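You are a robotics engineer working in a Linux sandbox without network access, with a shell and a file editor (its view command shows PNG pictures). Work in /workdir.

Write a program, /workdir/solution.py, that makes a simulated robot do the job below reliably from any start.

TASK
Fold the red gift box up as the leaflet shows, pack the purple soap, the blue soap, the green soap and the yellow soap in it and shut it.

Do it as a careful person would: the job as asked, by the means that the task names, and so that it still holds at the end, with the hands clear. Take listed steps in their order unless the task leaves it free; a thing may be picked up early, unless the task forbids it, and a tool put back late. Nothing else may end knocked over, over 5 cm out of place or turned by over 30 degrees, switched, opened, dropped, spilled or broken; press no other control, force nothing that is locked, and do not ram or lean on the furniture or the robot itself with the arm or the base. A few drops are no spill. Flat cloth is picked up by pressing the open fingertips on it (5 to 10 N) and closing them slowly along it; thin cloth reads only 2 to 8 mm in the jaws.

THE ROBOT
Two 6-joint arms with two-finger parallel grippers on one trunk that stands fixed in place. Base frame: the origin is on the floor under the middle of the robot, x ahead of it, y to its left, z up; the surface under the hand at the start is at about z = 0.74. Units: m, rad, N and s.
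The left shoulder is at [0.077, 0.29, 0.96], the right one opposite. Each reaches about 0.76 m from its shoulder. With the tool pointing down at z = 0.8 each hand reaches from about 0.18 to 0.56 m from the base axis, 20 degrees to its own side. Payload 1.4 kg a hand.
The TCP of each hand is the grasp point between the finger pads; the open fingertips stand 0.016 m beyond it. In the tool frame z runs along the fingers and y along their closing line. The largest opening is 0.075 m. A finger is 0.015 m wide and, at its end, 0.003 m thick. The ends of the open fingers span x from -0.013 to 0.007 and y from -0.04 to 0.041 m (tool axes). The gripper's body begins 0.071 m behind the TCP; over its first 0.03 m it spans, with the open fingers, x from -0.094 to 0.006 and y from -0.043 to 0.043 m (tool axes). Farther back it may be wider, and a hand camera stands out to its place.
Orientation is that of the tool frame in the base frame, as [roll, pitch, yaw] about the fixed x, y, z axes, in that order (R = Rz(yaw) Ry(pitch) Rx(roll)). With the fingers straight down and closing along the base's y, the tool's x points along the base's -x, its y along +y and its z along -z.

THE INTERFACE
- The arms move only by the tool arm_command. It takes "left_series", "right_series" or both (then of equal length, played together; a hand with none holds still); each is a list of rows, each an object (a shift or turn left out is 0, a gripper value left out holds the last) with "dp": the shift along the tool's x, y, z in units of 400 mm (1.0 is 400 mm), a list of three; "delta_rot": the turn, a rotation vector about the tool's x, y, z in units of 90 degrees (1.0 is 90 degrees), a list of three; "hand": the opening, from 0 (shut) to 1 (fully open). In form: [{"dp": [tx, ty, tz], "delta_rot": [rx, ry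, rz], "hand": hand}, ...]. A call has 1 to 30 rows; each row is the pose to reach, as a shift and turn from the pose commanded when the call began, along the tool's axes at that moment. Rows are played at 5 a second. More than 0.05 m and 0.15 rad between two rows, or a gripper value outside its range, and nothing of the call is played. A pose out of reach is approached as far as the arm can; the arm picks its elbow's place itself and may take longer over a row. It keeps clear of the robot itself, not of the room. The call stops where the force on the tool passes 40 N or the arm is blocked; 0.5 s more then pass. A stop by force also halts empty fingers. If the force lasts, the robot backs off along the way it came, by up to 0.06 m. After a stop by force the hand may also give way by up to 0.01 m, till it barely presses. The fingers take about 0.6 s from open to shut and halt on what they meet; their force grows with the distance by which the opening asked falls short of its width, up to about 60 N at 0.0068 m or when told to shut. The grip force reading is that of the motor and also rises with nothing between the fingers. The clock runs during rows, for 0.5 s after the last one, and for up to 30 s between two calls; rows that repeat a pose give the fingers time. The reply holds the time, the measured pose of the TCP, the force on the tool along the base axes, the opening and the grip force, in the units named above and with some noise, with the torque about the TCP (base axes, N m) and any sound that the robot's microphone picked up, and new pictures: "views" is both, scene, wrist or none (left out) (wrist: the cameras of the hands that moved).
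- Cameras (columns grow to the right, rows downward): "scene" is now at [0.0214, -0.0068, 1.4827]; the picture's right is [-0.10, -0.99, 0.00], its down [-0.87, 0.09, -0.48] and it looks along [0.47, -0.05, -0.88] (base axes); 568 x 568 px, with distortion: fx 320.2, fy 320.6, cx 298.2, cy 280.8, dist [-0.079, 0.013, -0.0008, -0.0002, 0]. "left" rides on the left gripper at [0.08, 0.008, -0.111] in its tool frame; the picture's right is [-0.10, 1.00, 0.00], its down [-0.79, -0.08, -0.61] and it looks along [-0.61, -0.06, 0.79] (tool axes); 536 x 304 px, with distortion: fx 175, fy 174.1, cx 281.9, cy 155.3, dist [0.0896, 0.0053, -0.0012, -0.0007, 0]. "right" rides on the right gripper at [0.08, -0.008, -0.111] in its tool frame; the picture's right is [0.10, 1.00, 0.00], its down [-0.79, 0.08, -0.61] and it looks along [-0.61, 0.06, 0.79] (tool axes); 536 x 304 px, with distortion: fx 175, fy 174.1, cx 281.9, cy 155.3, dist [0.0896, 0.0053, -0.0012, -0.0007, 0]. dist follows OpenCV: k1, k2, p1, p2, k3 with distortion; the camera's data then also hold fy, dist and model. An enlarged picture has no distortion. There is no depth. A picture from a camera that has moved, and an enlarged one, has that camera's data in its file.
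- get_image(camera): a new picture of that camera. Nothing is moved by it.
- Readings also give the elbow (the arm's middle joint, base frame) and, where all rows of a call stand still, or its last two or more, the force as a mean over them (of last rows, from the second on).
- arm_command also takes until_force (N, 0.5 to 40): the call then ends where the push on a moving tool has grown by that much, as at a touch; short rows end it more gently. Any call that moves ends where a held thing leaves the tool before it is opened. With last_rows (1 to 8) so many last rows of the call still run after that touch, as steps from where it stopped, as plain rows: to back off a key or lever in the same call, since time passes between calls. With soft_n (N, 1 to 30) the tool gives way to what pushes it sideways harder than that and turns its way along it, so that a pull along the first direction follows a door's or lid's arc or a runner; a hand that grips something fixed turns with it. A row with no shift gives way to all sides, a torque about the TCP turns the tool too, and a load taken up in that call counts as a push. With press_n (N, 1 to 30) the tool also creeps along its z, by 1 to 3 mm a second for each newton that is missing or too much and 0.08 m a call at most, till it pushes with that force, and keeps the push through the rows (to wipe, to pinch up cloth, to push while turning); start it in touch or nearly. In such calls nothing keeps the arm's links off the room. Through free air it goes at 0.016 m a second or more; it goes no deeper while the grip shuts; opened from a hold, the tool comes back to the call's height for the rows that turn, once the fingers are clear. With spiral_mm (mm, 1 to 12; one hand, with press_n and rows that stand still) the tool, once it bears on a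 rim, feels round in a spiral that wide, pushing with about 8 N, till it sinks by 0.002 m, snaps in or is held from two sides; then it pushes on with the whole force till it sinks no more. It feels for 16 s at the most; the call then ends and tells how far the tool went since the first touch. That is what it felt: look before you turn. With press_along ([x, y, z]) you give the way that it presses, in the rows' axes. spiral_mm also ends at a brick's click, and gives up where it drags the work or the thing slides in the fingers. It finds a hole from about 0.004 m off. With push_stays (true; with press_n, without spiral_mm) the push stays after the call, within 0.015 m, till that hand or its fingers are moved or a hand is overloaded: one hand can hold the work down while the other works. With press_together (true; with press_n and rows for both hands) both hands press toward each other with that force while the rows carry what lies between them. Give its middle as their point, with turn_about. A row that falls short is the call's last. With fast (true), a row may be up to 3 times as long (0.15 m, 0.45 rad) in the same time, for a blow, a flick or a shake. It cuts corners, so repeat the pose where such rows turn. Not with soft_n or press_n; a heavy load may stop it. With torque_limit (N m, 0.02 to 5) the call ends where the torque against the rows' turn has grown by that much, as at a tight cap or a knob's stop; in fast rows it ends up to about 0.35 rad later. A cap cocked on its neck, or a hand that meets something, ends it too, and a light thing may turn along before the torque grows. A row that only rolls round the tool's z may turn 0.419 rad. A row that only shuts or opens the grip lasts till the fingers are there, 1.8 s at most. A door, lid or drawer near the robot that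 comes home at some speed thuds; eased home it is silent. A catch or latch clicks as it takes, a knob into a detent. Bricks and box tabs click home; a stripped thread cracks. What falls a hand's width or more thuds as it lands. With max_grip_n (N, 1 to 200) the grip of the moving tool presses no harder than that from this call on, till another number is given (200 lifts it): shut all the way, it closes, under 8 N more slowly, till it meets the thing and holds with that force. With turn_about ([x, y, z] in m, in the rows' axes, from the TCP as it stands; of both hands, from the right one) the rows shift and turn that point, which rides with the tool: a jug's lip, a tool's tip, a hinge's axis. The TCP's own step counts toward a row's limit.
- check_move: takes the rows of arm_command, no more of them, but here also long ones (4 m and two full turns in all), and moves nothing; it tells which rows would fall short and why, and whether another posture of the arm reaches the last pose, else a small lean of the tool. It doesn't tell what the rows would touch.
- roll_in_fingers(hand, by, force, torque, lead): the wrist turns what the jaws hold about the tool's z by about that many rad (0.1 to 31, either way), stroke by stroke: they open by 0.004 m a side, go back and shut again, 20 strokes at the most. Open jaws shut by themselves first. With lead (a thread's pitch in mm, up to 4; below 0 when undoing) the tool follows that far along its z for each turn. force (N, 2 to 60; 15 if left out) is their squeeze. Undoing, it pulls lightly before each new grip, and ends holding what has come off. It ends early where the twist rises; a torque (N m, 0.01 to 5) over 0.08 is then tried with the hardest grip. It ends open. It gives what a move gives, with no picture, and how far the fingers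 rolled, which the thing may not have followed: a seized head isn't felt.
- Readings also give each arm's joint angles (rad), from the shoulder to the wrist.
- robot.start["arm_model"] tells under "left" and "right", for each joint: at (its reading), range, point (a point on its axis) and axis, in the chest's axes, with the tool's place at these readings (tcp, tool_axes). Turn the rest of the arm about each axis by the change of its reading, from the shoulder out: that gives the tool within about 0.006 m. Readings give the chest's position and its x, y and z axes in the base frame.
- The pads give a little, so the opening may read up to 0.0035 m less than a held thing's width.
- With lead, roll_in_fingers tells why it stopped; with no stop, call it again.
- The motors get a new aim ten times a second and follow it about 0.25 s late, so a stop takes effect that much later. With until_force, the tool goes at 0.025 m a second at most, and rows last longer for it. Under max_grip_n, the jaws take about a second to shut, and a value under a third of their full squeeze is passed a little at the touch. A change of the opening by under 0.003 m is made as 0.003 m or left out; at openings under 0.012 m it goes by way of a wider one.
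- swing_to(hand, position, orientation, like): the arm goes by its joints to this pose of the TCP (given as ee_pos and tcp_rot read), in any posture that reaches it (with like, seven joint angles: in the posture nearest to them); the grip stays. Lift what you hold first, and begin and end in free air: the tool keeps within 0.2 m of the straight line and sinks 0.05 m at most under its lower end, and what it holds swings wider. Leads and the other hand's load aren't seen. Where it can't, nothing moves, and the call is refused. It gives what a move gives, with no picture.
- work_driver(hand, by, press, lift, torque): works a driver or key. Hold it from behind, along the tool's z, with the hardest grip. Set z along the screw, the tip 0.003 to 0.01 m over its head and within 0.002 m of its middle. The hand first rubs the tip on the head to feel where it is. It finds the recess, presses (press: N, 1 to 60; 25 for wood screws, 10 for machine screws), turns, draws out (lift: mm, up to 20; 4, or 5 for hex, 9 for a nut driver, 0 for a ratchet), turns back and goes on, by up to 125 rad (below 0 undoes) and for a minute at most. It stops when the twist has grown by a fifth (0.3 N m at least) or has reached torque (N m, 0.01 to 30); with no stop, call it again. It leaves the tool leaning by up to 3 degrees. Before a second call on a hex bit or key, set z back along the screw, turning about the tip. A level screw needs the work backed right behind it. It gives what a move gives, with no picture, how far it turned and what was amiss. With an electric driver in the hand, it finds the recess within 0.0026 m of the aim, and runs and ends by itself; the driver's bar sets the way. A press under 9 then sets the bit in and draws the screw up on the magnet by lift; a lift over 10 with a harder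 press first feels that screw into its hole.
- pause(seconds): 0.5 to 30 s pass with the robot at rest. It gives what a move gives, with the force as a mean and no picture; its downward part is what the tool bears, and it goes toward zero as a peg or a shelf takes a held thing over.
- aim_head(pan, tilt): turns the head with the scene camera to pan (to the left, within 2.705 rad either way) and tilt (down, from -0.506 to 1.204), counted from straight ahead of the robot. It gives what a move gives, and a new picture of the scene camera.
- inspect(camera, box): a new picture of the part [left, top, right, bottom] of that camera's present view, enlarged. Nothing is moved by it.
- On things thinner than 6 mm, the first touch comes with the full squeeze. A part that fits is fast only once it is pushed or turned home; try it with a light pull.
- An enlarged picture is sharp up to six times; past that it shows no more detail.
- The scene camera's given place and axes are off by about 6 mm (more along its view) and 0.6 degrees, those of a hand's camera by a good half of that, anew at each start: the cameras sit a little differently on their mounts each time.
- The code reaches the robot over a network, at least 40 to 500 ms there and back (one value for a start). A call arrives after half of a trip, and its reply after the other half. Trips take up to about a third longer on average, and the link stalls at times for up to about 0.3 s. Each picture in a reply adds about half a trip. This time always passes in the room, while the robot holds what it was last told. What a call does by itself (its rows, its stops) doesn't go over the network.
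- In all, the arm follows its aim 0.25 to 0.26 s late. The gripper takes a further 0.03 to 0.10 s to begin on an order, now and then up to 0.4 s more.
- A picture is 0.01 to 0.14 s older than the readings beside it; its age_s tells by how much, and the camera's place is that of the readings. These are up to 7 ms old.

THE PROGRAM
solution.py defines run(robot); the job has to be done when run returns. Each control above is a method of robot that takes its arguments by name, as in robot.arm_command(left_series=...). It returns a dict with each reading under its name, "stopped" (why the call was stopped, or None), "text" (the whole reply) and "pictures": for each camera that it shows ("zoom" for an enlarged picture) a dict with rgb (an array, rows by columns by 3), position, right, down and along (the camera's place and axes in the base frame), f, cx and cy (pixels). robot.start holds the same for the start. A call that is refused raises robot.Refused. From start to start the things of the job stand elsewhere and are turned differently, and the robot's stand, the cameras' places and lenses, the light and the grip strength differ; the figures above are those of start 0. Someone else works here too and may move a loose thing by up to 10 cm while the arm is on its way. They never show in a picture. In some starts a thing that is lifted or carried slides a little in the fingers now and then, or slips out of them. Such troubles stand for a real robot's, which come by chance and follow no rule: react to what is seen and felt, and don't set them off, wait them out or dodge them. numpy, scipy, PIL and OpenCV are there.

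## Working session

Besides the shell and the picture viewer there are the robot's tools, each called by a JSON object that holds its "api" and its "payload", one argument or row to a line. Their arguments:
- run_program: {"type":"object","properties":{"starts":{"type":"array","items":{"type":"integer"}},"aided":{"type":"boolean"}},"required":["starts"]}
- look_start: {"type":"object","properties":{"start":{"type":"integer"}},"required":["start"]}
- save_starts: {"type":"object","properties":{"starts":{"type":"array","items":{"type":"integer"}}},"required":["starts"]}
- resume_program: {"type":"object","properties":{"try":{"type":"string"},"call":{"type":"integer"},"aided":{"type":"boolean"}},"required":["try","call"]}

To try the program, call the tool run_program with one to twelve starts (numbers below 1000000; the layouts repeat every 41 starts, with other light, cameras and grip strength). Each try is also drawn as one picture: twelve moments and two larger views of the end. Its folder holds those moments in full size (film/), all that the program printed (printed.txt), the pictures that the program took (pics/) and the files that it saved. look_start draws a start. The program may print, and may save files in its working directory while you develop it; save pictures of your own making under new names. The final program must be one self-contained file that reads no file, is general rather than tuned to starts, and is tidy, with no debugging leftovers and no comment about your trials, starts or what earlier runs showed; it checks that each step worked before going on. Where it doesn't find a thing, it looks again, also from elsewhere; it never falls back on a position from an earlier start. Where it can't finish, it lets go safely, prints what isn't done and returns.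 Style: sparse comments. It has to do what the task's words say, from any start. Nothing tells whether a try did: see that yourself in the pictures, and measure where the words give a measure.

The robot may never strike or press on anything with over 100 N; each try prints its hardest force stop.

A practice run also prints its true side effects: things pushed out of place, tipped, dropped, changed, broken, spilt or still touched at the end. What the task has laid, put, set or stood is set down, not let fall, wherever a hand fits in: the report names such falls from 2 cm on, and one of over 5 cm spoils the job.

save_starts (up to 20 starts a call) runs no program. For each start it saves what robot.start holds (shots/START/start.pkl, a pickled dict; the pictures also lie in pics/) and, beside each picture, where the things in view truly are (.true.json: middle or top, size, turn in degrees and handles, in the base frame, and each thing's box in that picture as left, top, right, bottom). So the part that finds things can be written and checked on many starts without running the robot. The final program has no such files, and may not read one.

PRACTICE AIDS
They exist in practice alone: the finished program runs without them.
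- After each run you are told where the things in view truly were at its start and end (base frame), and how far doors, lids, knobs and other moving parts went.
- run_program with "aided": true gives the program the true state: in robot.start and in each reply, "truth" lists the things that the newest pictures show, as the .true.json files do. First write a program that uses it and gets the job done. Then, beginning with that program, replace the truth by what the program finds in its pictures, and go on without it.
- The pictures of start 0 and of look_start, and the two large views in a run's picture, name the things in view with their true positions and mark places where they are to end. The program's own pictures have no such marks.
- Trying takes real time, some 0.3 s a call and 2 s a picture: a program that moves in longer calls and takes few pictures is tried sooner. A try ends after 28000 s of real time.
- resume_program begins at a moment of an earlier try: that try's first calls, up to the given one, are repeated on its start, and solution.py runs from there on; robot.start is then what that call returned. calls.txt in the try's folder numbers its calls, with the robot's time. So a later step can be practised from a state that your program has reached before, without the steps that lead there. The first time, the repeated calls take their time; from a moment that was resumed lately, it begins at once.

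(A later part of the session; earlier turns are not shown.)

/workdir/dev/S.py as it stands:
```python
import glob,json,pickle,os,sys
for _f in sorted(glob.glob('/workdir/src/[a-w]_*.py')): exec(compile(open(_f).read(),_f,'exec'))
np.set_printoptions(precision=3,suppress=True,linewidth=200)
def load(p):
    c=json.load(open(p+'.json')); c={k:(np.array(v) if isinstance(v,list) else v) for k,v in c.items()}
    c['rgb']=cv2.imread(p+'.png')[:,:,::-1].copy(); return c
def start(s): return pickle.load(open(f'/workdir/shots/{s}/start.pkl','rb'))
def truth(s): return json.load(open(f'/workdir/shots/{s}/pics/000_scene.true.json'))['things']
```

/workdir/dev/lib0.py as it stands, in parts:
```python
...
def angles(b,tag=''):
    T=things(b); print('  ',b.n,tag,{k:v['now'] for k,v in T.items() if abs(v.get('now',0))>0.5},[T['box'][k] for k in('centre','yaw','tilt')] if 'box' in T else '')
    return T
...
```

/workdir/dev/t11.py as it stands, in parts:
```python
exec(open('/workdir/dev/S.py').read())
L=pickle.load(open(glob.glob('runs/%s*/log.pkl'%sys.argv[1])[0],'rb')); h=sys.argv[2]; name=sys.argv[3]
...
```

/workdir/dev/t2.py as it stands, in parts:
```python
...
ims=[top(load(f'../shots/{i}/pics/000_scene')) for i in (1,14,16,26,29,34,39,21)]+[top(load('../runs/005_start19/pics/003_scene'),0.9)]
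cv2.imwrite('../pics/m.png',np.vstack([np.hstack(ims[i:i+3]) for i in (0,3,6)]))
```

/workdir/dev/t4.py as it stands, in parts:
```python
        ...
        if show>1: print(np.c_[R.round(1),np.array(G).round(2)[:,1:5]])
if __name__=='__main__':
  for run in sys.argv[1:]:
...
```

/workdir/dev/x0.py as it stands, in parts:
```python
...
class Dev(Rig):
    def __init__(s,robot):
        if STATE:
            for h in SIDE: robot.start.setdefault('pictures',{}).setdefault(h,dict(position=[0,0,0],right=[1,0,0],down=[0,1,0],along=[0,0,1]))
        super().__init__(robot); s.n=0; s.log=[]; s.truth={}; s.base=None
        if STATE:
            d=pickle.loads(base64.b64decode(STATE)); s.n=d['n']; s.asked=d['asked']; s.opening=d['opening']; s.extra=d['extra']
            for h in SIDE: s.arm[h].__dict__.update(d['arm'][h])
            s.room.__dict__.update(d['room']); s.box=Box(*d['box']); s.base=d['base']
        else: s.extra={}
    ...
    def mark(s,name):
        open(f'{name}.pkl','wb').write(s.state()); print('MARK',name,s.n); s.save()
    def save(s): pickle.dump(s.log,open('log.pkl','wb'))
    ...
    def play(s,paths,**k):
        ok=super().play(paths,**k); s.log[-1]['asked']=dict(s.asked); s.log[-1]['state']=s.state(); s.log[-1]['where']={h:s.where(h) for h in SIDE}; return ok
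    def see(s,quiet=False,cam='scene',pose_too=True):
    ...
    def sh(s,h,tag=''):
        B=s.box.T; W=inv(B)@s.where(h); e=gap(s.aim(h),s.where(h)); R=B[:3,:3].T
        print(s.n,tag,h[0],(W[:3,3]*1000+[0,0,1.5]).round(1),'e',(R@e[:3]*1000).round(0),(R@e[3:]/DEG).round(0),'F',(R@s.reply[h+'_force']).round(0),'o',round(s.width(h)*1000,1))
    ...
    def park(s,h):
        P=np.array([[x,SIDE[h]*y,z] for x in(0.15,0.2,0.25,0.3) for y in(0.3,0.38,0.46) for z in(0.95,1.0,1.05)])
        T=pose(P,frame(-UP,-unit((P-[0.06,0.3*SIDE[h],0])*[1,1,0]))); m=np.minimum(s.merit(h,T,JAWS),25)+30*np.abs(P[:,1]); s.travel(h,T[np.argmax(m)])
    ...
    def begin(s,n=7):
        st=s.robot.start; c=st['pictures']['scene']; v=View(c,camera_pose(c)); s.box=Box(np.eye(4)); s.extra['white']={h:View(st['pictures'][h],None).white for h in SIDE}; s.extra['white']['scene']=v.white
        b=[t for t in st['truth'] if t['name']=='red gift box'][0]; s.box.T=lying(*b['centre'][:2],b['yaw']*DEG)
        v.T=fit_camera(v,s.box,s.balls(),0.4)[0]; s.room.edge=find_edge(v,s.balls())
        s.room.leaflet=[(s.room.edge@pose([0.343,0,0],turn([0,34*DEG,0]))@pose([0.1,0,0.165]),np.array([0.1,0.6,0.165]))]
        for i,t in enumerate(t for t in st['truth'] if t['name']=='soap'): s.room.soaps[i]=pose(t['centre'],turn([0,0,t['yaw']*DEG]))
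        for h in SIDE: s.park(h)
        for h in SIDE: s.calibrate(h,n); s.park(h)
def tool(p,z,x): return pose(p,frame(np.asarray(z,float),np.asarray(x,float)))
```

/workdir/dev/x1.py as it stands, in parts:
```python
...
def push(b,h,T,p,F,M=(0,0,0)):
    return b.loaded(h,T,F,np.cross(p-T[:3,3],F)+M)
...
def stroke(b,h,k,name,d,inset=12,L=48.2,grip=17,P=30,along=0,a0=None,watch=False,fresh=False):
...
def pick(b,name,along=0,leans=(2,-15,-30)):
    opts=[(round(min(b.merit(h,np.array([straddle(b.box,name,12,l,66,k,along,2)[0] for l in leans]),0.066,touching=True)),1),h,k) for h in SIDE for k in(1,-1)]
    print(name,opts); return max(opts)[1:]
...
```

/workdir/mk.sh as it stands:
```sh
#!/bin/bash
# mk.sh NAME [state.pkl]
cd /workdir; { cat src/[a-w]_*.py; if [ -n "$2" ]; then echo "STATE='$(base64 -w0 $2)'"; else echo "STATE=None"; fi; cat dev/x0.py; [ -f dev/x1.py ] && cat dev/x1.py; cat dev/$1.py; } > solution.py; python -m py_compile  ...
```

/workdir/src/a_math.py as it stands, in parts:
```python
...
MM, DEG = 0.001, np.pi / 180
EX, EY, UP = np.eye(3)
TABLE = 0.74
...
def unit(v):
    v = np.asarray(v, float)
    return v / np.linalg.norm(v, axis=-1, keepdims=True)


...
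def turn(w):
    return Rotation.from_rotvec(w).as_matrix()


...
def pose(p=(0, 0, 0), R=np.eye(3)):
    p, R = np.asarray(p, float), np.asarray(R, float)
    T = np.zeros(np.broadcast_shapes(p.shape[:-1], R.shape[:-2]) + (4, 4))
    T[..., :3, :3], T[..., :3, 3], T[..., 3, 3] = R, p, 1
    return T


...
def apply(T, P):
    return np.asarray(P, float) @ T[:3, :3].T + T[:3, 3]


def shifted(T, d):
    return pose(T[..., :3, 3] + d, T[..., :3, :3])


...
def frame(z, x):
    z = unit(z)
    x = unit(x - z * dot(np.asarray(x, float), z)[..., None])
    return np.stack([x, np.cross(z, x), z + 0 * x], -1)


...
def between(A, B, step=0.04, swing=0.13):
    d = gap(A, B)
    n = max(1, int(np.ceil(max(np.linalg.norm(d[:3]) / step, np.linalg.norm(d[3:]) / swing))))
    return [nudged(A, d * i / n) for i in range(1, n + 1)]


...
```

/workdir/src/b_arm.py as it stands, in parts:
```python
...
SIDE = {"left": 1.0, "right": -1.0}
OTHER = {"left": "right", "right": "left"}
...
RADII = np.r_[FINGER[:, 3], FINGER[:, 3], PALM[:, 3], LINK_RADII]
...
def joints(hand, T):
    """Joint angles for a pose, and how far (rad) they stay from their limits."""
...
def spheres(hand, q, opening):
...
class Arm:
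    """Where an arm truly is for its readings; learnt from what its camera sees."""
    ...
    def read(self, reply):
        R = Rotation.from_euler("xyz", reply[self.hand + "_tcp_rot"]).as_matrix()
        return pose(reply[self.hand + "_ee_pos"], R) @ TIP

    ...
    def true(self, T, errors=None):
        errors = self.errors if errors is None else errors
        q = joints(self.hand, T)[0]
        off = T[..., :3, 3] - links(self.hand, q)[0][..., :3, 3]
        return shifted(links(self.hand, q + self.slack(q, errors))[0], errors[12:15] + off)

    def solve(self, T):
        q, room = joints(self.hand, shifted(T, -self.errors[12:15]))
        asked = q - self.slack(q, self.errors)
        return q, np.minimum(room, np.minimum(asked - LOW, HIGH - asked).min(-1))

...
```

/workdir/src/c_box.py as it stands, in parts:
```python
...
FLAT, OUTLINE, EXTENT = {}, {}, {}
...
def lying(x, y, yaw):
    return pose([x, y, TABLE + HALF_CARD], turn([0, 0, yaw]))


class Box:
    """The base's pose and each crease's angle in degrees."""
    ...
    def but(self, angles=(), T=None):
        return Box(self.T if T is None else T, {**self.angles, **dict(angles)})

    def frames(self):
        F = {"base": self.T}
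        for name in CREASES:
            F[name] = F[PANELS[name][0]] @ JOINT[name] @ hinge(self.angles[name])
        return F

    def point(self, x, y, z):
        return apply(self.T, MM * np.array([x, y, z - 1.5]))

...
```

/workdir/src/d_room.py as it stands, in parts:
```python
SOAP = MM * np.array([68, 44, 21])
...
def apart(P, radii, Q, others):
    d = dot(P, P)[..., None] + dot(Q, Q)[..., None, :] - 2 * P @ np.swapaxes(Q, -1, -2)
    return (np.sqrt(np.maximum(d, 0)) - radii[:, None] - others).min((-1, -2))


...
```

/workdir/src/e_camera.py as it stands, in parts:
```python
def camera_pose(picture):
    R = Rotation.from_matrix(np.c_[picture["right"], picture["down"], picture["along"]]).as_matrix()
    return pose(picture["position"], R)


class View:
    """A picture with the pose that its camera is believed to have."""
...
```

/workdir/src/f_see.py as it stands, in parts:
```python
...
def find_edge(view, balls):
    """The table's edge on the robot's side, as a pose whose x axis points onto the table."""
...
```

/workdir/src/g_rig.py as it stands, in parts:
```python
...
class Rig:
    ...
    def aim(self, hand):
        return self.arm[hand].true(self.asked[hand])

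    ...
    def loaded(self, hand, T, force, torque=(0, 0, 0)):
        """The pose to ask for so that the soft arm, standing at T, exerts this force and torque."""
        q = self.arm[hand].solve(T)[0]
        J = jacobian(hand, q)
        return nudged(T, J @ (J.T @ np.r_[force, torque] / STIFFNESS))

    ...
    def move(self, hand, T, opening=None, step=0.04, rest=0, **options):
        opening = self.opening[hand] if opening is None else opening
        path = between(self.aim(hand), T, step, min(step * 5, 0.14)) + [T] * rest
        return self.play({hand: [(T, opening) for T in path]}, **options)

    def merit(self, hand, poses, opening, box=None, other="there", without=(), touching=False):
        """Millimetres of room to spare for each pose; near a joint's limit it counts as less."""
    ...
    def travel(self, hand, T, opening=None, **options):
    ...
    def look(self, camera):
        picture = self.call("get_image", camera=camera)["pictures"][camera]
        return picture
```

View /workdir/runs/027_start34/film.png

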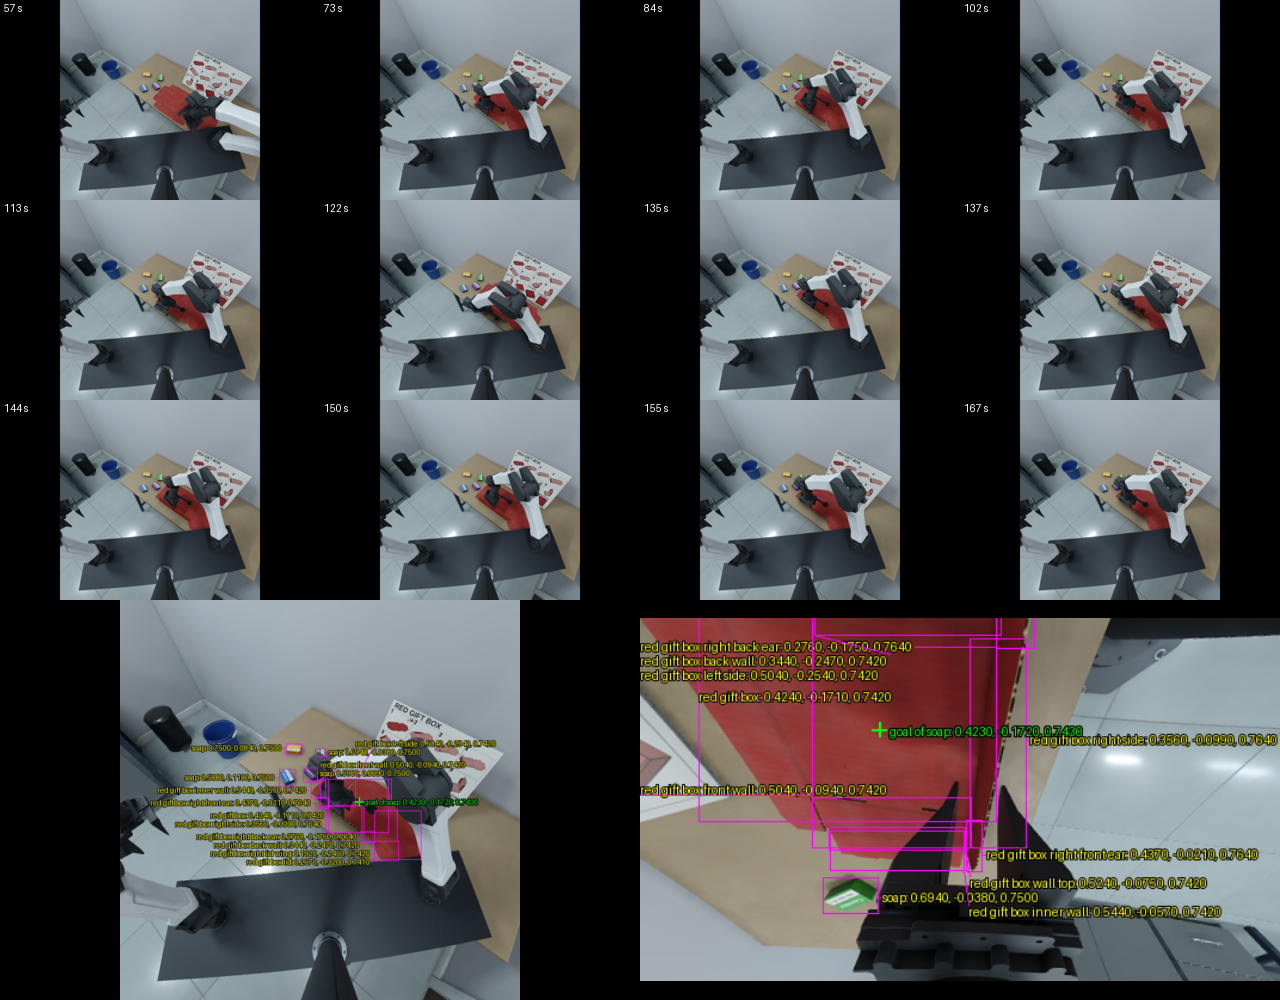

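```bash
cd /workdir
cat > dev/lay.py <<'E'
exec(open('/workdir/dev/S.py').read())
def draw(s,ax=None,boxes=(),S=400):
    im=np.full((S,int(S*1.4),3),255,np.uint8); px=lambda P:np.int32(np.c_[(0.7-np.array(P)[:,1])*S,(0.95-np.array(P)[:,0])*S])
    L=LAY[s%41]; E=L['edge']
    cv2.fillPoly(im,[px(apply(E,[[0,-1,0],[0,1,0],[0.53,1,0],[0.53,-1,0]]))],(170,210,235))
    for B,c in [(Box(L['T']),(60,60,220))]+[(B,(0,150,0)) for B in boxes]:
        for n,F in B.frames().items(): cv2.polylines(im,[px(apply(F,OUTLINE[n]))],True,c)
    sq=np.array([[1,1,0],[1,-1,0],[-1,-1,0],[-1,1,0]])
    for T in L['soaps']: cv2.fillPoly(im,[px(apply(T,sq*SOAP/2))],(160,60,60))
    if L['leaflet'] is not None: cv2.polylines(im,[px(apply(L['leaflet'],sq*[0.091,0.21,0]))],True,(0,0,0))
    cv2.polylines(im,[px(sq*[0.114,0.41,0]+[0.054,0,0])],True,(90,90,90))
    for y in(-.3,.3): cv2.circle(im,tuple(px([[0.06,y]])[0]),int(0.49*S),(200,200,200))
    cv2.putText(im,str(s),(5,20),0,0.7,(0,0,0),2); return im
if os.path.exists('/workdir/dev/lay.pkl'): LAY=pickle.load(open('/workdir/dev/lay.pkl','rb'))
else:
    LAY={}
    for s in range(41):
        st=start(s); th=truth(s); b=[t for t in th if t['name']=='red gift box']; 
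        for f in('left','right'):
            th=th+json.load(open(f'/workdir/shots/{s}/pics/000_{f}.true.json'))['things']
        g=lambda n:{tuple(t['centre']):t for t in th if t['name']==n}.values()
        b=list(g('red gift box'))[0]; T=lying(*b['centre'][:2],b['yaw']*DEG)
        balls=np.concatenate([np.c_[spheres(h,joints(h,Arm(h,st).read(st))[0],0.075),RADII] for h in SIDE])
        c=st['pictures']['scene']; v=View(c,camera_pose(c)); E=find_edge(v,balls); lf=list(g('gift box leaflet'))
        ang=None if E is None else np.arctan2(E[1,0],E[0,0])/DEG
        a=0 if s in(0,6,12,17,19,21,26,29,39) else -45; n=np.array([np.cos(a*DEG),np.sin(a*DEG),0])
        d=round((np.array(lf[0]['centre'])@n-0.434)/0.05)*0.05 if lf else round(E[:3,3]@n/0.05)*0.05
        print(s,ang and round(ang,1),E is not None and round(E[:3,3]@n,3),round(d,2),len(g('soap')),len(lf),lf and lf[0]['yaw'])
        LAY[s]=dict(T=T,edge=pose(n*d+[0,0,TABLE],frame(UP,n)),soaps=[pose(t['centre'],turn([0,0,t['yaw']*DEG])) for t in g('soap')],leaflet=pose(lf[0]['centre'],turn([0,0,(lf[0]['yaw']+90)*DEG])) if lf else None)
    pickle.dump(LAY,open('/workdir/dev/lay.pkl','wb'))
if __name__=='__main__' and len(sys.argv)>1 and sys.argv[1]=='all':
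    ims=[draw(s,S=260) for s in range(41)]+[draw(0,S=260)*0]
    cv2.imwrite('pics/m.png',np.vstack([np.hstack(ims[i:i+6]) for i in range(0,42,6)]))
E
python dev/lay.py all | paste - - -
```

```text
0 -0.0 0.252 0.25 4 0 []	1 -45.1 0.157 0.15 4 1 -135.0	2 -2.6 0.162 0.15 4 0 []
3 -45.3 0.149 0.15 4 0 []	4 -45.5 0.108 0.1 4 0 []	5 -45.4 0.264 0.25 4 0 []
6 0.6 0.254 0.25 4 0 []	7 -45.5 0.095 0.1 4 1 -136.0	8 -45.2 0.197 0.2 4 0 []
9 -45.0 0.191 0.2 4 0 []	10 -45.3 0.17 0.15 4 1 -135.0	11 -44.7 0.202 0.2 4 1 -135.0
12 -0.1 0.208 0.2 4 0 []	13 -44.5 0.154 0.15 4 1 -135.0	14 -45.2 0.206 0.2 4 1 -135.0
15 -45.1 0.203 0.2 4 0 []	16 -45.4 0.208 0.2 4 1 -135.0	17 0.4 0.337 0.35 4 0 []
18 -45.9 0.201 0.2 4 0 []	19 -0.2 0.262 0.25 4 0 []	20 -45.0 0.194 0.2 4 0 []
21 0.8 0.251 0.25 4 0 []	22 -45.1 0.148 0.15 4 1 -135.0	23 -44.6 0.111 0.1 4 1 -135.0
24 -45.4 0.2 0.2 4 1 -137.0	25 -45.9 0.109 0.1 4 0 []	26 -0.4 0.203 0.2 4 0 []
27 -44.7 0.107 0.1 4 1 -135.0	28 -45.8 0.15 0.15 4 0 []	29 0.0 0.313 0.3 4 0 []
30 -45.2 0.1 0.1 4 1 -136.0	31 -44.7 0.203 0.2 4 1 -135.0	32 -45.6 0.245 0.25 4 1 -135.0
33 -45.3 0.141 0.15 4 1 -136.0	34 -45.3 0.247 0.25 4 0 []	35 -45.4 0.154 0.15 4 0 []
36 -45.2 0.16 0.15 4 0 []	37 -45.1 0.156 0.15 4 1 -135.0	38 -45.2 0.11 0.1 4 1 -135.0Traceback (most recent call last):
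  File "/workdir/dev/lay.py", line 27, in <module>
    d=round((np.array(lf[0]['centre'])@n-0.434)/0.05)*0.05 if lf else round(E[:3,3]@n/0.05)*0.05
                                                                            ~^^^^^^
TypeError: 'NoneType' object is not subscriptable
```

View /workdir/pics/m.png

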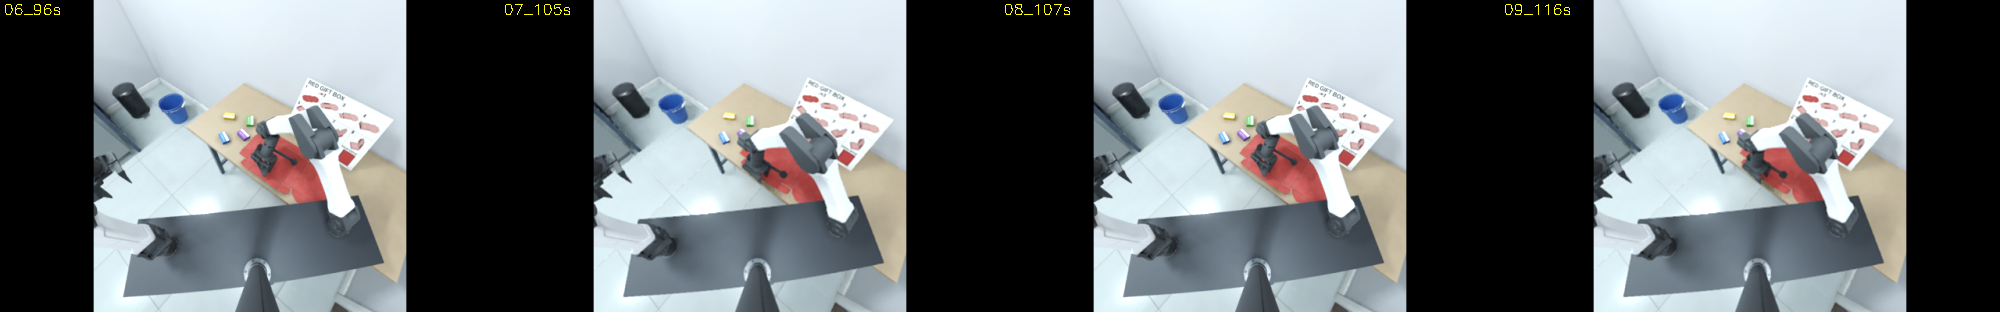

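```bash
cd /workdir; python - <<'E'
s=open('dev/lay.py').read()
s=s.replace("if lf else round(E[:3,3]@n/0.05)*0.05","if lf else 0.2 if s in(39,2) else round(E[:3,3]@n/0.05)*0.05")
s=s.replace("if lf else None)","if lf else pose(n*(d+0.434)+np.cross(UP,n)*(T[:3,3]@np.cross(UP,n)-0.055)+0.875*UP,frame(UP,n)))")
open('dev/lay.py','w').write(s)
E
python dev/lay.py all | tail -2
```

```text
39 None False 0.2 4 0 []
40 -44.6 0.197 0.2 4 1 -135.0
```

View /workdir/pics/m.png

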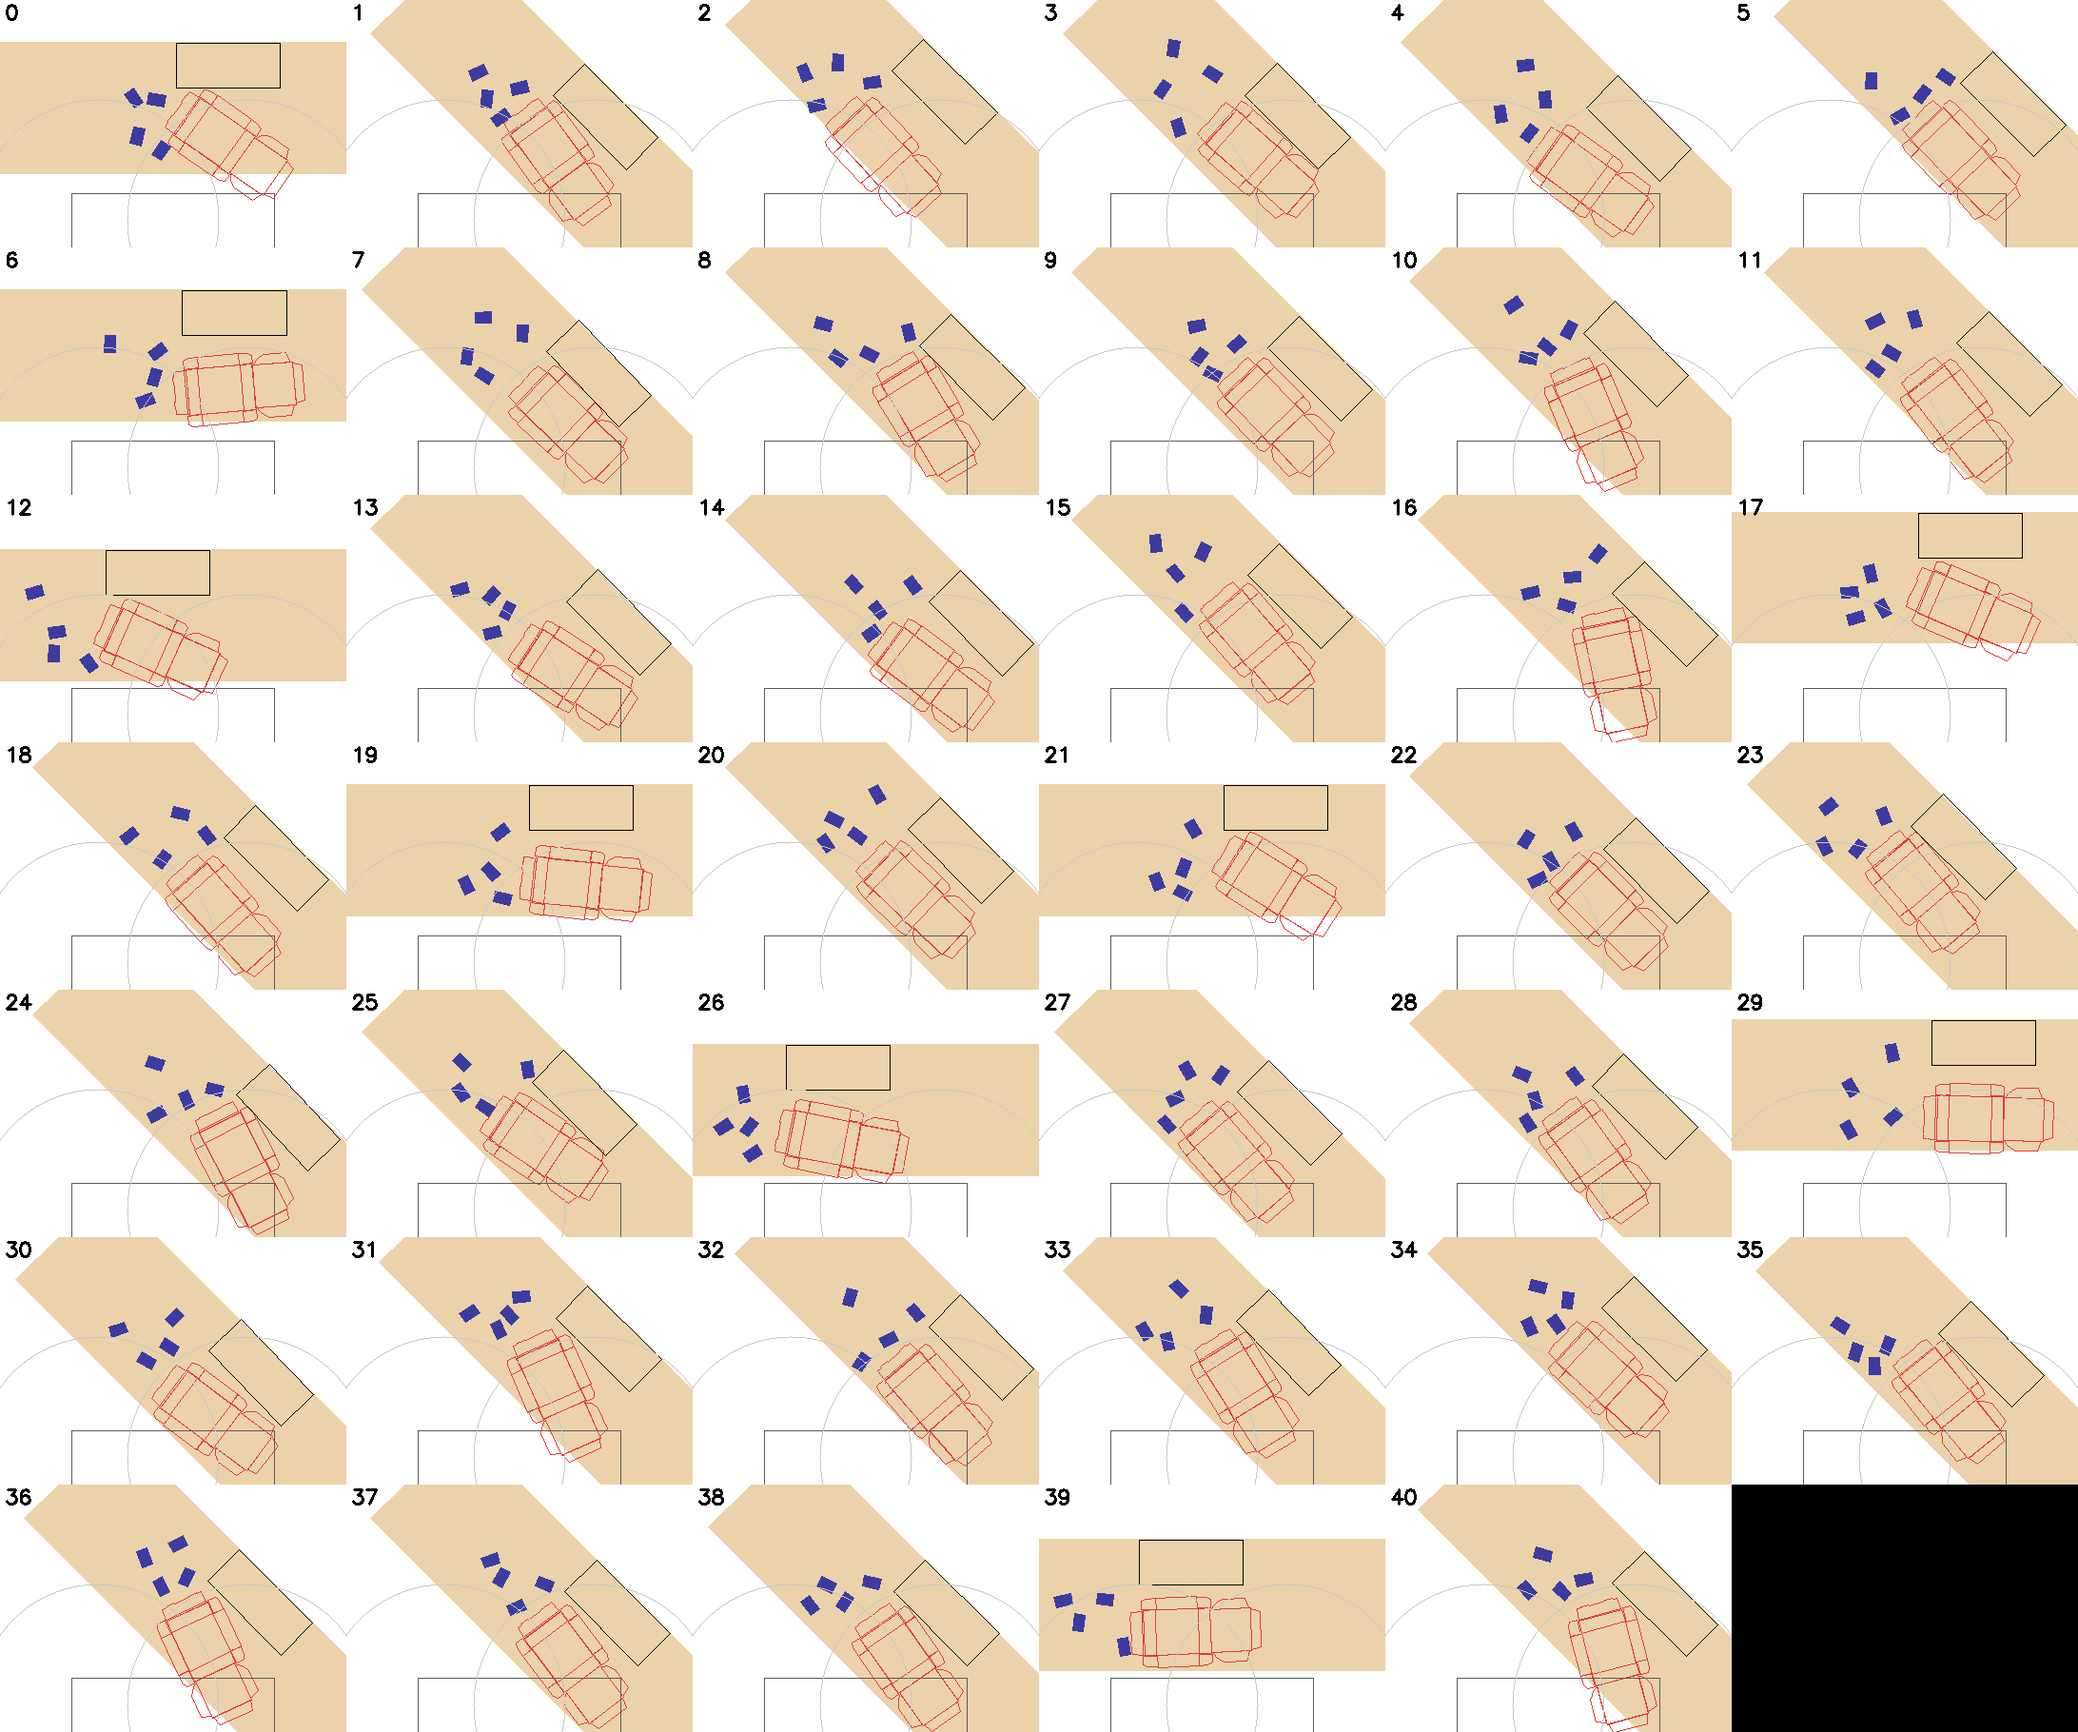

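```bash
cd /workdir; python - <<'E'
import pickle,numpy as np
L=pickle.load(open('dev/lay.pkl','rb')); L[2]['edge'][:2,3]*=0.75; L[2]['leaflet'][:2,3]-=0.05*L[2]['edge'][:2,0]; pickle.dump(L,open('dev/lay.pkl','wb'))
print(L[26]['T'][:3,3],Warning)
E
cat >> dev/x1.py <<'E'
def leaning(rng,N,most):
    a=rng.uniform(0,6.3,N); t=most*DEG*np.sqrt(rng.uniform(0,1,N)); y=rng.uniform(0,6.3,N)
    return frame(np.c_[np.sin(t)*np.cos(a),np.sin(t)*np.sin(a),-np.cos(t)],np.c_[np.cos(y),np.sin(y),0*y])
def find_pin(b,h,path,boxes,lo=(-60,-60),hi=(60,60),N=4000,most=50):
    o=OTHER[h]; B=b.box; rng=b.rng
    P=apply(B.T,MM*np.c_[rng.uniform(lo,hi,(N,2)),np.full(N,1.5)]); R=leaning(rng,N,most)
    T=pose(P+UP*(0.007*np.abs(R[:,2,0])+0.003*np.abs(R[:,2,1]))[:,None],R)
    m=b.merit(h,T,0,other=None,touching=True); T,m=T[m>3],m[m>3]
    for X,w in path[::max(1,len(path)//6)]+path[-1:]:
        m=np.minimum(m,apart(spheres(h,b.arm[h].solve(T)[0],0),RADII,spheres(o,b.arm[o].solve(X)[0],w),RADII)/MM-8); T,m=T[m>0],m[m>0]
    for X in boxes: m=np.minimum(m,b.merit(h,T,0,box=X,other=None,touching=True))
    if not len(m): return None,-9
    i=np.argmax(np.minimum(m,20)-8*T[:,2,2]); return T[i],m[i]
def pin(b,h,T,P=22):
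    b.travel(h,shifted(T,0.03*UP),0); b.play({h:[shifted(T,0.01*UP),shifted(T,0.003*UP)]+[b.loaded(h,T,-f*UP) for f in(5,12,P)]}); b.sh(h,'pin')
def unpin(b,h,T): b.play({h:[b.loaded(h,T,-8*UP),T,shifted(T,0.03*UP),shifted(T,0.07*UP)]})
def fork(B,name,lean,d,w,k,L,along=0,root=None):
    F=B.frames()[name]; ax=F[:3,1]; o=np.cross(ax,UP); f=lean*DEG
    z=-(UP*np.cos(f)+o*np.sin(f)); c=o*np.cos(f)-UP*np.sin(f)
    edge=apply(F,[L*MM,along*MM,-1.5*MM]); on_edge=F[:3,0]@c>0
    tip=edge+d*MM*(z if on_edge else -F[:3,0])
    return tool(tip-c*w*MM/2,z,k*ax),(edge if on_edge else tip)
def sweep_path(B,name,angles,leans,d,ws,k,L,along=0):
    return [(fork(B.but({name:a}),name,l,d,w,k,L,along),w*MM,B.but({name:a})) for a,l,w in zip(angles,leans,ws)]
def moment(b,h,F): return (np.array(b.reply[h+'_wrist_torque'])+np.cross(np.array(b.reply[h+'_ee_pos'])-F[:3,3],b.reply[h+'_force']))@F[:3,1]
def sweep_side(b,name,goal=170,M=0.25):
    B=b.box; a0=B.angles[name]; A=np.arange(a0,goal+1,(goal-a0)/16); d=min(12,48*np.sin(a0*DEG)-3); best=[]
    for h in SIDE:
        for k in(1,-1):
            for l0,l1 in((20,0),(10,0),(20,20),(10,-15),(3,-15)):
              for along in(-30,0,30):
                S=sweep_path(B,name,A,np.interp(A,[60,goal],[l0,l1]),d,np.interp(A,[a0,80],[60,30]),k,48.2,along)
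                m=min(b.merit(h,s[0][0][None],s[1],box=s[2],other=None,touching=True,without=[name])[0] for s in S[::4]); best.append((min(m,15)+l0/5,h,k,l0,l1,along,S))
    best.sort(key=lambda x:-x[0])
    for m,h,k,l0,l1,along,S in best[:12]:
        Tp,mp=find_pin(b,OTHER[h],[(s[0][0],s[1]) for s in S],[s[2] for s in S[::4]]); print(m,h,k,l0,l1,along,mp)
        if mp>5: break
    o=OTHER[h]; b.park(h); pin(b,o,Tp); T0=S[0][0][0]; out=np.cross(B.frames()[name][:3,1],UP)
    b.travel(h,shifted(T0,0.035*UP+0.008*out),S[0][1]); b.move(h,shifted(T0,0.006*out),step=0.01,rest=1); b.sh(h,'in')
    rows=[]
    for (T,p),w,X in S:
        F=X.frames()[name]; a=X.angles[name]; r=np.linalg.norm(np.cross(p-F[:3,3],F[:3,1])); Fp=M/r*min(1,(a-a0)/20)
        f=Fp*F[:3,2]-np.interp(a,[30,70],[6,1])*F[:3,0]
        rows.append(((push(b,h,T,p,f),w),b.loaded(o,Tp,-22*UP-f*[0.7,0.7,0])))
    for i in range(0,len(rows),3):
        b.play({h:[r[0] for r in rows[i:i+3]],o:[r[1] for r in rows[i:i+3]]}); j=min(i+2,len(rows)-1); b.sh(h,'%.0f M %.2f'%(A[j],moment(b,h,B.frames()[name]))); b.see(pose_too=False)
    b.play({h:[(s[0][0],s[1]) for s in S[::-1] if s[2].angles[name]>70][::2],o:[b.loaded(o,Tp,-22*UP)]*20}); b.move(h,shifted(b.aim(h),0.04*UP)); b.see(pose_too=False)
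    b.park(h); unpin(b,o,Tp); b.park(o); b.see()
def drag(b,h,D):
    B=b.box; R=leaning(b.rng,300,10); T=pose(B.point(0,0,3),R); m=np.minimum(b.merit(h,shifted(T,0.003*UP),0,touching=True),b.merit(h,shifted(T,D+0.003*UP),0,touching=True)); T=T[np.argmax(m)]
    pin(b,h,T,10); b.play({h:[b.loaded(h,X,-10*UP+4*unit(D)) for X in between(T,shifted(T,D),0.015)]}); unpin(b,h,shifted(T,D)); b.see()
E
cat > dev/p6.py <<'E'
def run(robot):
    b=Dev(robot); b.begin(); b.mark('cal')
    drag(b,'left',np.array([-0.02,-0.11,0])); b.park('left')
    for name in('side+','side-'):
        h,k=pick(b,name)
        for i in range(4):
            a=b.box.angles[name]
            if a>14: break
            stroke(b,h,k,name,20 if a<3 else 34,inset=12 if a<3 else 7,P=27,grip=16,fresh=i==0)
        else: b.save(); return
        b.mark('pre'+name); sweep_side(b,name); b.mark(name)
E
python - <<'E'
s=open('dev/x0.py').read()
s+='''
def guarded(f):
    def g(robot):
        try: f(robot)
        finally:
            if Dev.last: Dev.last.save()
    return g
Dev.last=None
'''
s=s.replace("super().__init__(robot); s.n=0;","super().__init__(robot); Dev.last=s; s.n=0;")
open('dev/x0.py','w').write(s)
s=open('mk.sh').read().replace("cat dev/$1.py; }","cat dev/$1.py; echo 'run=guarded(run)'; }"); open('mk.sh','w').write(s)
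E
./mk.sh p6
```

```text
[0.345  0.168  0.7415] <class 'Warning'>
```

{"api": "run_program", "payload": {
  "starts": [26],
  "aided": true
}}

```text
start 26: the program ran to its end; ended at 132 s after 69 calls; force stops 0; side effects: none; picture: runs/028_start26/film.png
truly, at the start (base frame, m): red gift box middle [0.345, 0.168, 0.741], turned 169.0 degrees; soap middle [0.288, 0.456, 0.75], turned -57.0 degrees; red gift box inside top [0.345, 0.166, 0.743], turned 169.0 degrees; soap middle [0.395, 0.471, 0.75], turned 144.0 degrees; soap middle [0.395, 0.575, 0.75], turned -58.0 degrees; soap middle [0.527, 0.494, 0.75], turned -169.0 degrees; red gift box back wall middle [0.325, 0.059, 0.741], turned to -0.0 degrees (shut 90.0, open 0.0); red gift box lid middle [0.305, -0.045, 0.741], turned to 0.0 degrees (shut 90.0, open 0.0); red gift box right back ear middle [0.211, 0.081, 0.741], turned to 0.0 degrees (shut 90.0, open 0.0); red gift box right lid wing middle [0.201, -0.028, 0.741], turned to 0.0 degrees (shut 90.0, open 0.0); red gift box left lid wing middle [0.408, -0.068, 0.741], turned to 0.0 degrees (shut 90.0, open 0.0); red gift box lid flap middle [0.286, -0.144, 0.741], turned to 0.0 degrees (shut 90.0, open 0.0); red gift box right side middle [0.231, 0.189, 0.741], turned to 0.0 degrees (shut 90.0, open 0.0); red gift box left back ear middle [0.438, 0.038, 0.741], turned to 0.0 degrees (shut 90.0, open 0.0); red gift box left side middle [0.459, 0.146, 0.741], turned to 0.0 degrees (shut 90.0, open 0.0); red gift box front wall middle [0.366, 0.276, 0.741], turned to -0.0 degrees (shut 90.0, open 0.0)
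truly, at the end (base frame, m): red gift box middle [0.329, 0.077, 0.741], turned 168.0 degrees; soap middle [0.288, 0.456, 0.75], turned -57.0 degrees; red gift box inside top [0.328, 0.075, 0.743], turned 168.0 degrees; soap middle [0.395, 0.471, 0.75], turned 144.0 degrees; soap middle [0.395, 0.575, 0.75], turned -58.0 degrees; soap middle [0.527, 0.494, 0.75], turned -169.0 degrees; red gift box right side middle [0.215, 0.101, 0.742], turned to 1.3 degrees (shut 90.0, open 0.0); red gift box right back ear middle [0.193, -0.007, 0.742], turned to 0.2 degrees (shut 90.0, open 0.0); red gift box right front ear middle [0.239, 0.211, 0.742], turned to 0.1 degrees (shut 90.0, open 0.0); red gift box back wall middle [0.305, -0.032, 0.742], turned to 0.0 degrees (shut 90.0, open 0.0); red gift box front wall middle [0.352, 0.185, 0.742], turned to 0.1 degrees (shut 90.0, open 0.0); red gift box wall top middle [0.358, 0.212, 0.742], turned to 0.0 degrees (shut 90.0, open 0.0); red gift box inner wall middle [0.363, 0.238, 0.742], turned to 0.0 degrees (shut 90.0, open 0.0); red gift box right lid wing middle [0.179, -0.116, 0.742], turned to 0.0 degrees (shut 90.0, open 0.0); red gift box left side middle [0.442, 0.052, 0.742], turned to 0.1 degrees (shut 90.0, open 0.0); red gift box lid middle [0.283, -0.135, 0.742], turned to -0.0 degrees (shut 90.0, open 0.0)
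truly, parts that move: red gift box back wall turns from 90 (shut) to 0 (open) degrees: -0 at the start, -0 to 0.1 on the way, 0 at the end; red gift box lid turns from 90 (shut) to 0 (open) degrees: 0 at the start, -0.1 to 0 on the way, -0 at the end; red gift box right back ear turns from 90 (shut) to 0 (open) degrees: 0 at the start, 0 to 0.2 on the way, 0.2 at the end; red gift box right lid wing turns from 90 (shut) to 0 (open) degrees: 0 at the start, 0 to 0 on the way, 0 at the end; red gift box left lid wing turns from 90 (shut) to 0 (open) degrees: 0 at the start, 0 to 0 on the way, 0 at the end; red gift box lid flap turns from 90 (shut) to 0 (open) degrees: 0 at the start, 0 to 0 on the way, 0 at the end; red gift box right side turns from 90 (shut) to 0 (open) degrees: 0 at the start, 0 to 3.2 on the way, 1.3 at the end; red gift box left back ear turns from 90 (shut) to 0 (open) degrees: 0 at the start, 0 to 0.1 on the way, 0.1 at the end
2 turned 10 r [111.6   5.2  -4.5] e [0. 0. 0.] [0. 0. 0.] F [ 0.  1. 30.] o 64.4
  ! 53 right hand out of reach, approached as far as the arm can: row 1 (row 1: the arm would meet the robot's body; short by 0.019 m and 0.105 rad)
53 back r [111.5   5.1  -4.4] e [0. 0. 0.] [0. 0. 0.] F [-0.  1. 29.] o 64.3
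  ! 54 right hand out of reach, approached as far as the arm can: row 5 (row 5: the arm would meet the robot's body; short by 0.017 m and 0.087 rad)
54 up r [116.8  -1.1   6.2] e [0. 0. 0.] [0. 0. 0.] F [-1. -0. 13.] o 75.0
    55 {'side+': 1.4} [[0.332, 0.075, 0.741], 168.0, 0]
  ! 56 right hand out of reach, approached as far as the arm can: row 1 (row 1: the arm would meet the robot's body; short by 0.009 m and 0.122 rad)
  ! 57 right hand out of reach, approached as far as the arm can: row 1 (row 1: the arm would meet the robot's body; short by 0.004 m and 0.105 rad)
  ! 58 right hand out of reach, approached as far as the arm can: row 1 (row 1: the arm would meet the robot's body; short by 0.025 m and 0.052 rad)
58 shut 60 0 r [115.2  -1.9   5.1] e [0. 0. 0.] [0. 0. 0.] F [-2.  5. 10.] o 59.7
59 turned 0 r [112.    0.6   3.9] e [10. 11. 16.] [ 4. -2. -2.] F [-3.  2. 31.] o 44.9
60 back r [112.9   1.8  -2.7] e [ 4.  8. 15.] [ 3. -1. -0.] F [-2. -1. 32.] o 45.1
  ! 61 stopped in row 5 (right hand): the arm was blocked (hand on something outside); the commanded pose is now the measured one
61 up r [118.9  -2.    9.6] e [0. 0. 0.] [0. 0. 0.] F [1. 4. 1.] o 75.0
    62 {'side+': 1.3} [[0.327, 0.078, 0.741], 168.0, 0]
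  ! 63 right hand out of reach, approached as far as the arm can: row 2 (row 2: the arm would meet the robot's body; short by 0.004 m and 0.122 rad)
  ! 64 right hand out of reach, approached as far as the arm can: row 1 (row 1: the arm would meet the robot's body; short by 0.001 m and 0.07 rad)
  ! 65 right hand out of reach, approached as far as the arm can: row 1 (row 1: the arm would meet the robot's body; short by 0.031 m and 0.035 rad)
65 shut 60 0 r [113.3  -1.    9.2] e [0. 0. 0.] [0. 0. 0.] F [-1. -5. -1.] o 50.2
66 turned 0 r [110.1  -0.6   8.6] e [14. 10. 23.] [ 3. -3. -2.] F [ 1. -1. 25.] o 46.2
67 back r [112.8   1.1   1.7] e [ 3.  7. 19.] [ 2. -0. -1.] F [ 1. -3. 28.] o 46.6
  ! 68 stopped in row 5 (right hand): the arm was blocked (arm near the robot's body); the commanded pose is now the measured one
68 up r [105.6   1.5  15. ] e [0. 0. 0.] [0. 0. 0.] F [1. 3. 0.] o 74.6
    69 {'side+': 1.3} [[0.329, 0.077, 0.741], 168.0, 0]
```

```bash
cd /workdir; sed -n 17,62p runs/028*/printed.txt | cut -c1-170
```

```text
MARK cal 35
37 pin l [-1.4 -1.8  0.5] e [1. 2. 2.] [ 1. -1.  0.] F [2. 0. 7.] o 0.0
    40 {} [[0.33, 0.076, 0.742], 168.0, 0]
side+ [(np.float64(-9.7), 'left', 1), (np.float64(-37.2), 'left', -1), (np.float64(-4.1), 'right', 1), (np.float64(-70.8), 'right', -1)]
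  ! 42 right hand out of reach, approached as far as the arm can: row 21 (row 21: the arm would meet the robot's body; short by 0.01 m and 0.017 rad)
  ! 43 right hand out of reach, approached as far as the arm can: row 1 (row 1: the arm would meet the robot's body; short by 0.004 m and 0.017 rad)
  ! 44 right hand out of reach, approached as far as the arm can: row 1 (row 1: the arm would meet the robot's body; short by 0.029 m and 0.052 rad)
44 shut 60 0 r [111.6   0.3   6.6] e [0. 0. 0.] [0. 0. 0.] F [-0. -4. -2.] o 59.0
45 turned 0 r [110.5   1.    8.7] e [ 9. 11. 21.] [ 3. -2. -2.] F [ 0.  1. 25.] o 46.4
46 back r [111.4   2.9   2.2] e [ 2.  9. 20.] [ 3. -0. -0.] F [ 1. -2. 27.] o 46.6
  ! 47 stopped in row 5 (right hand): the arm was blocked (arm near the robot's body); the commanded pose is now the measured one
47 up r [105.3  -0.8  12.1] e [0. 0. 0.] [0. 0. 0.] F [-0. -0.  1.] o 74.6
    48 {} [[0.332, 0.075, 0.741], 168.0, 0]
  ! 50 right hand out of reach, approached as far as the arm can: row 6 (row 6: the arm would meet the robot's body; short by 0.011 m and 0.035 rad)
  ! 51 right hand out of reach, approached as far as the arm can: row 1 (row 1: the arm would meet the robot's body; short by 0.023 m and 0.035 rad)
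51 shut 60 10 r [109.8   0.8   1. ] e [0. 0. 0.] [0. 0. 0.] F [ 1.  2. 19.] o 64.4
  ! 52 right hand out of reach, approached as far as the arm can: row 1 (row 1: the arm would meet the robot's body; short by 0.007 m and 0.035 rad)
52 turned 10 r [111.6   5.2  -4.5] e [0. 0. 0.] [0. 0. 0.] F [ 0.  1. 30.] o 64.4
  ! 53 right hand out of reach, approached as far as the arm can: row 1 (row 1: the arm would meet the robot's body; short by 0.019 m and 0.105 rad)
53 back r [111.5   5.1  -4.4] e [0. 0. 0.] [0. 0. 0.] F [-0.  1. 29.] o 64.3
  ! 54 right hand out of reach, approached as far as the arm can: row 5 (row 5: the arm would meet the robot's body; short by 0.017 m and 0.087 rad)
54 up r [116.8  -1.1   6.2] e [0. 0. 0.] [0. 0. 0.] F [-1. -0. 13.] o 75.0
    55 {'side+': 1.4} [[0.332, 0.075, 0.741], 168.0, 0]
  ! 56 right hand out of reach, approached as far as the arm can: row 1 (row 1: the arm would meet the robot's body; short by 0.009 m and 0.122 rad)
  ! 57 right hand out of reach, approached as far as the arm can: row 1 (row 1: the arm would meet the robot's body; short by 0.004 m and 0.105 rad)
  ! 58 right hand out of reach, approached as far as the arm can: row 1 (row 1: the arm would meet the robot's body; short by 0.025 m and 0.052 rad)
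58 shut 60 0 r [115.2  -1.9   5.1] e [0. 0. 0.] [0. 0. 0.] F [-2.  5. 10.] o 59.7
59 turned 0 r [112.    0.6   3.9] e [10. 11. 16.] [ 4. -2. -2.] F [-3.  2. 31.] o 44.9
60 back r [112.9   1.8  -2.7] e [ 4.  8. 15.] [ 3. -1. -0.] F [-2. -1. 32.] o 45.1
  ! 61 stopped in row 5 (right hand): the arm was blocked (hand on something outside); the commanded pose is now the measured one
61 up r [118.9  -2.    9.6] e [0. 0. 0.] [0. 0. 0.] F [1. 4. 1.] o 75.0
    62 {'side+': 1.3} [[0.327, 0.078, 0.741], 168.0, 0]
  ! 63 right hand out of reach, approached as far as the arm can: row 2 (row 2: the arm would meet the robot's body; short by 0.004 m and 0.122 rad)
  ! 64 right hand out of reach, approached as far as the arm can: row 1 (row 1: the arm would meet the robot's body; short by 0.001 m and 0.07 rad)
  ! 65 right hand out of reach, approached as far as the arm can: row 1 (row 1: the arm would meet the robot's body; short by 0.031 m and 0.035 rad)
65 shut 60 0 r [113.3  -1.    9.2] e [0. 0. 0.] [0. 0. 0.] F [-1. -5. -1.] o 50.2
66 turned 0 r [110.1  -0.6   8.6] e [14. 10. 23.] [ 3. -3. -2.] F [ 1. -1. 25.] o 46.2
67 back r [112.8   1.1   1.7] e [ 3.  7. 19.] [ 2. -0. -1.] F [ 1. -3. 28.] o 46.6
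  ! 68 stopped in row 5 (right hand): the arm was blocked (arm near the robot's body); the commanded pose is now the measured one
68 up r [105.6   1.5  15. ] e [0. 0. 0.] [0. 0. 0.] F [1. 3. 0.] o 74.6
    69 {'side+': 1.3} [[0.329, 0.077, 0.741], 168.0, 0]
```

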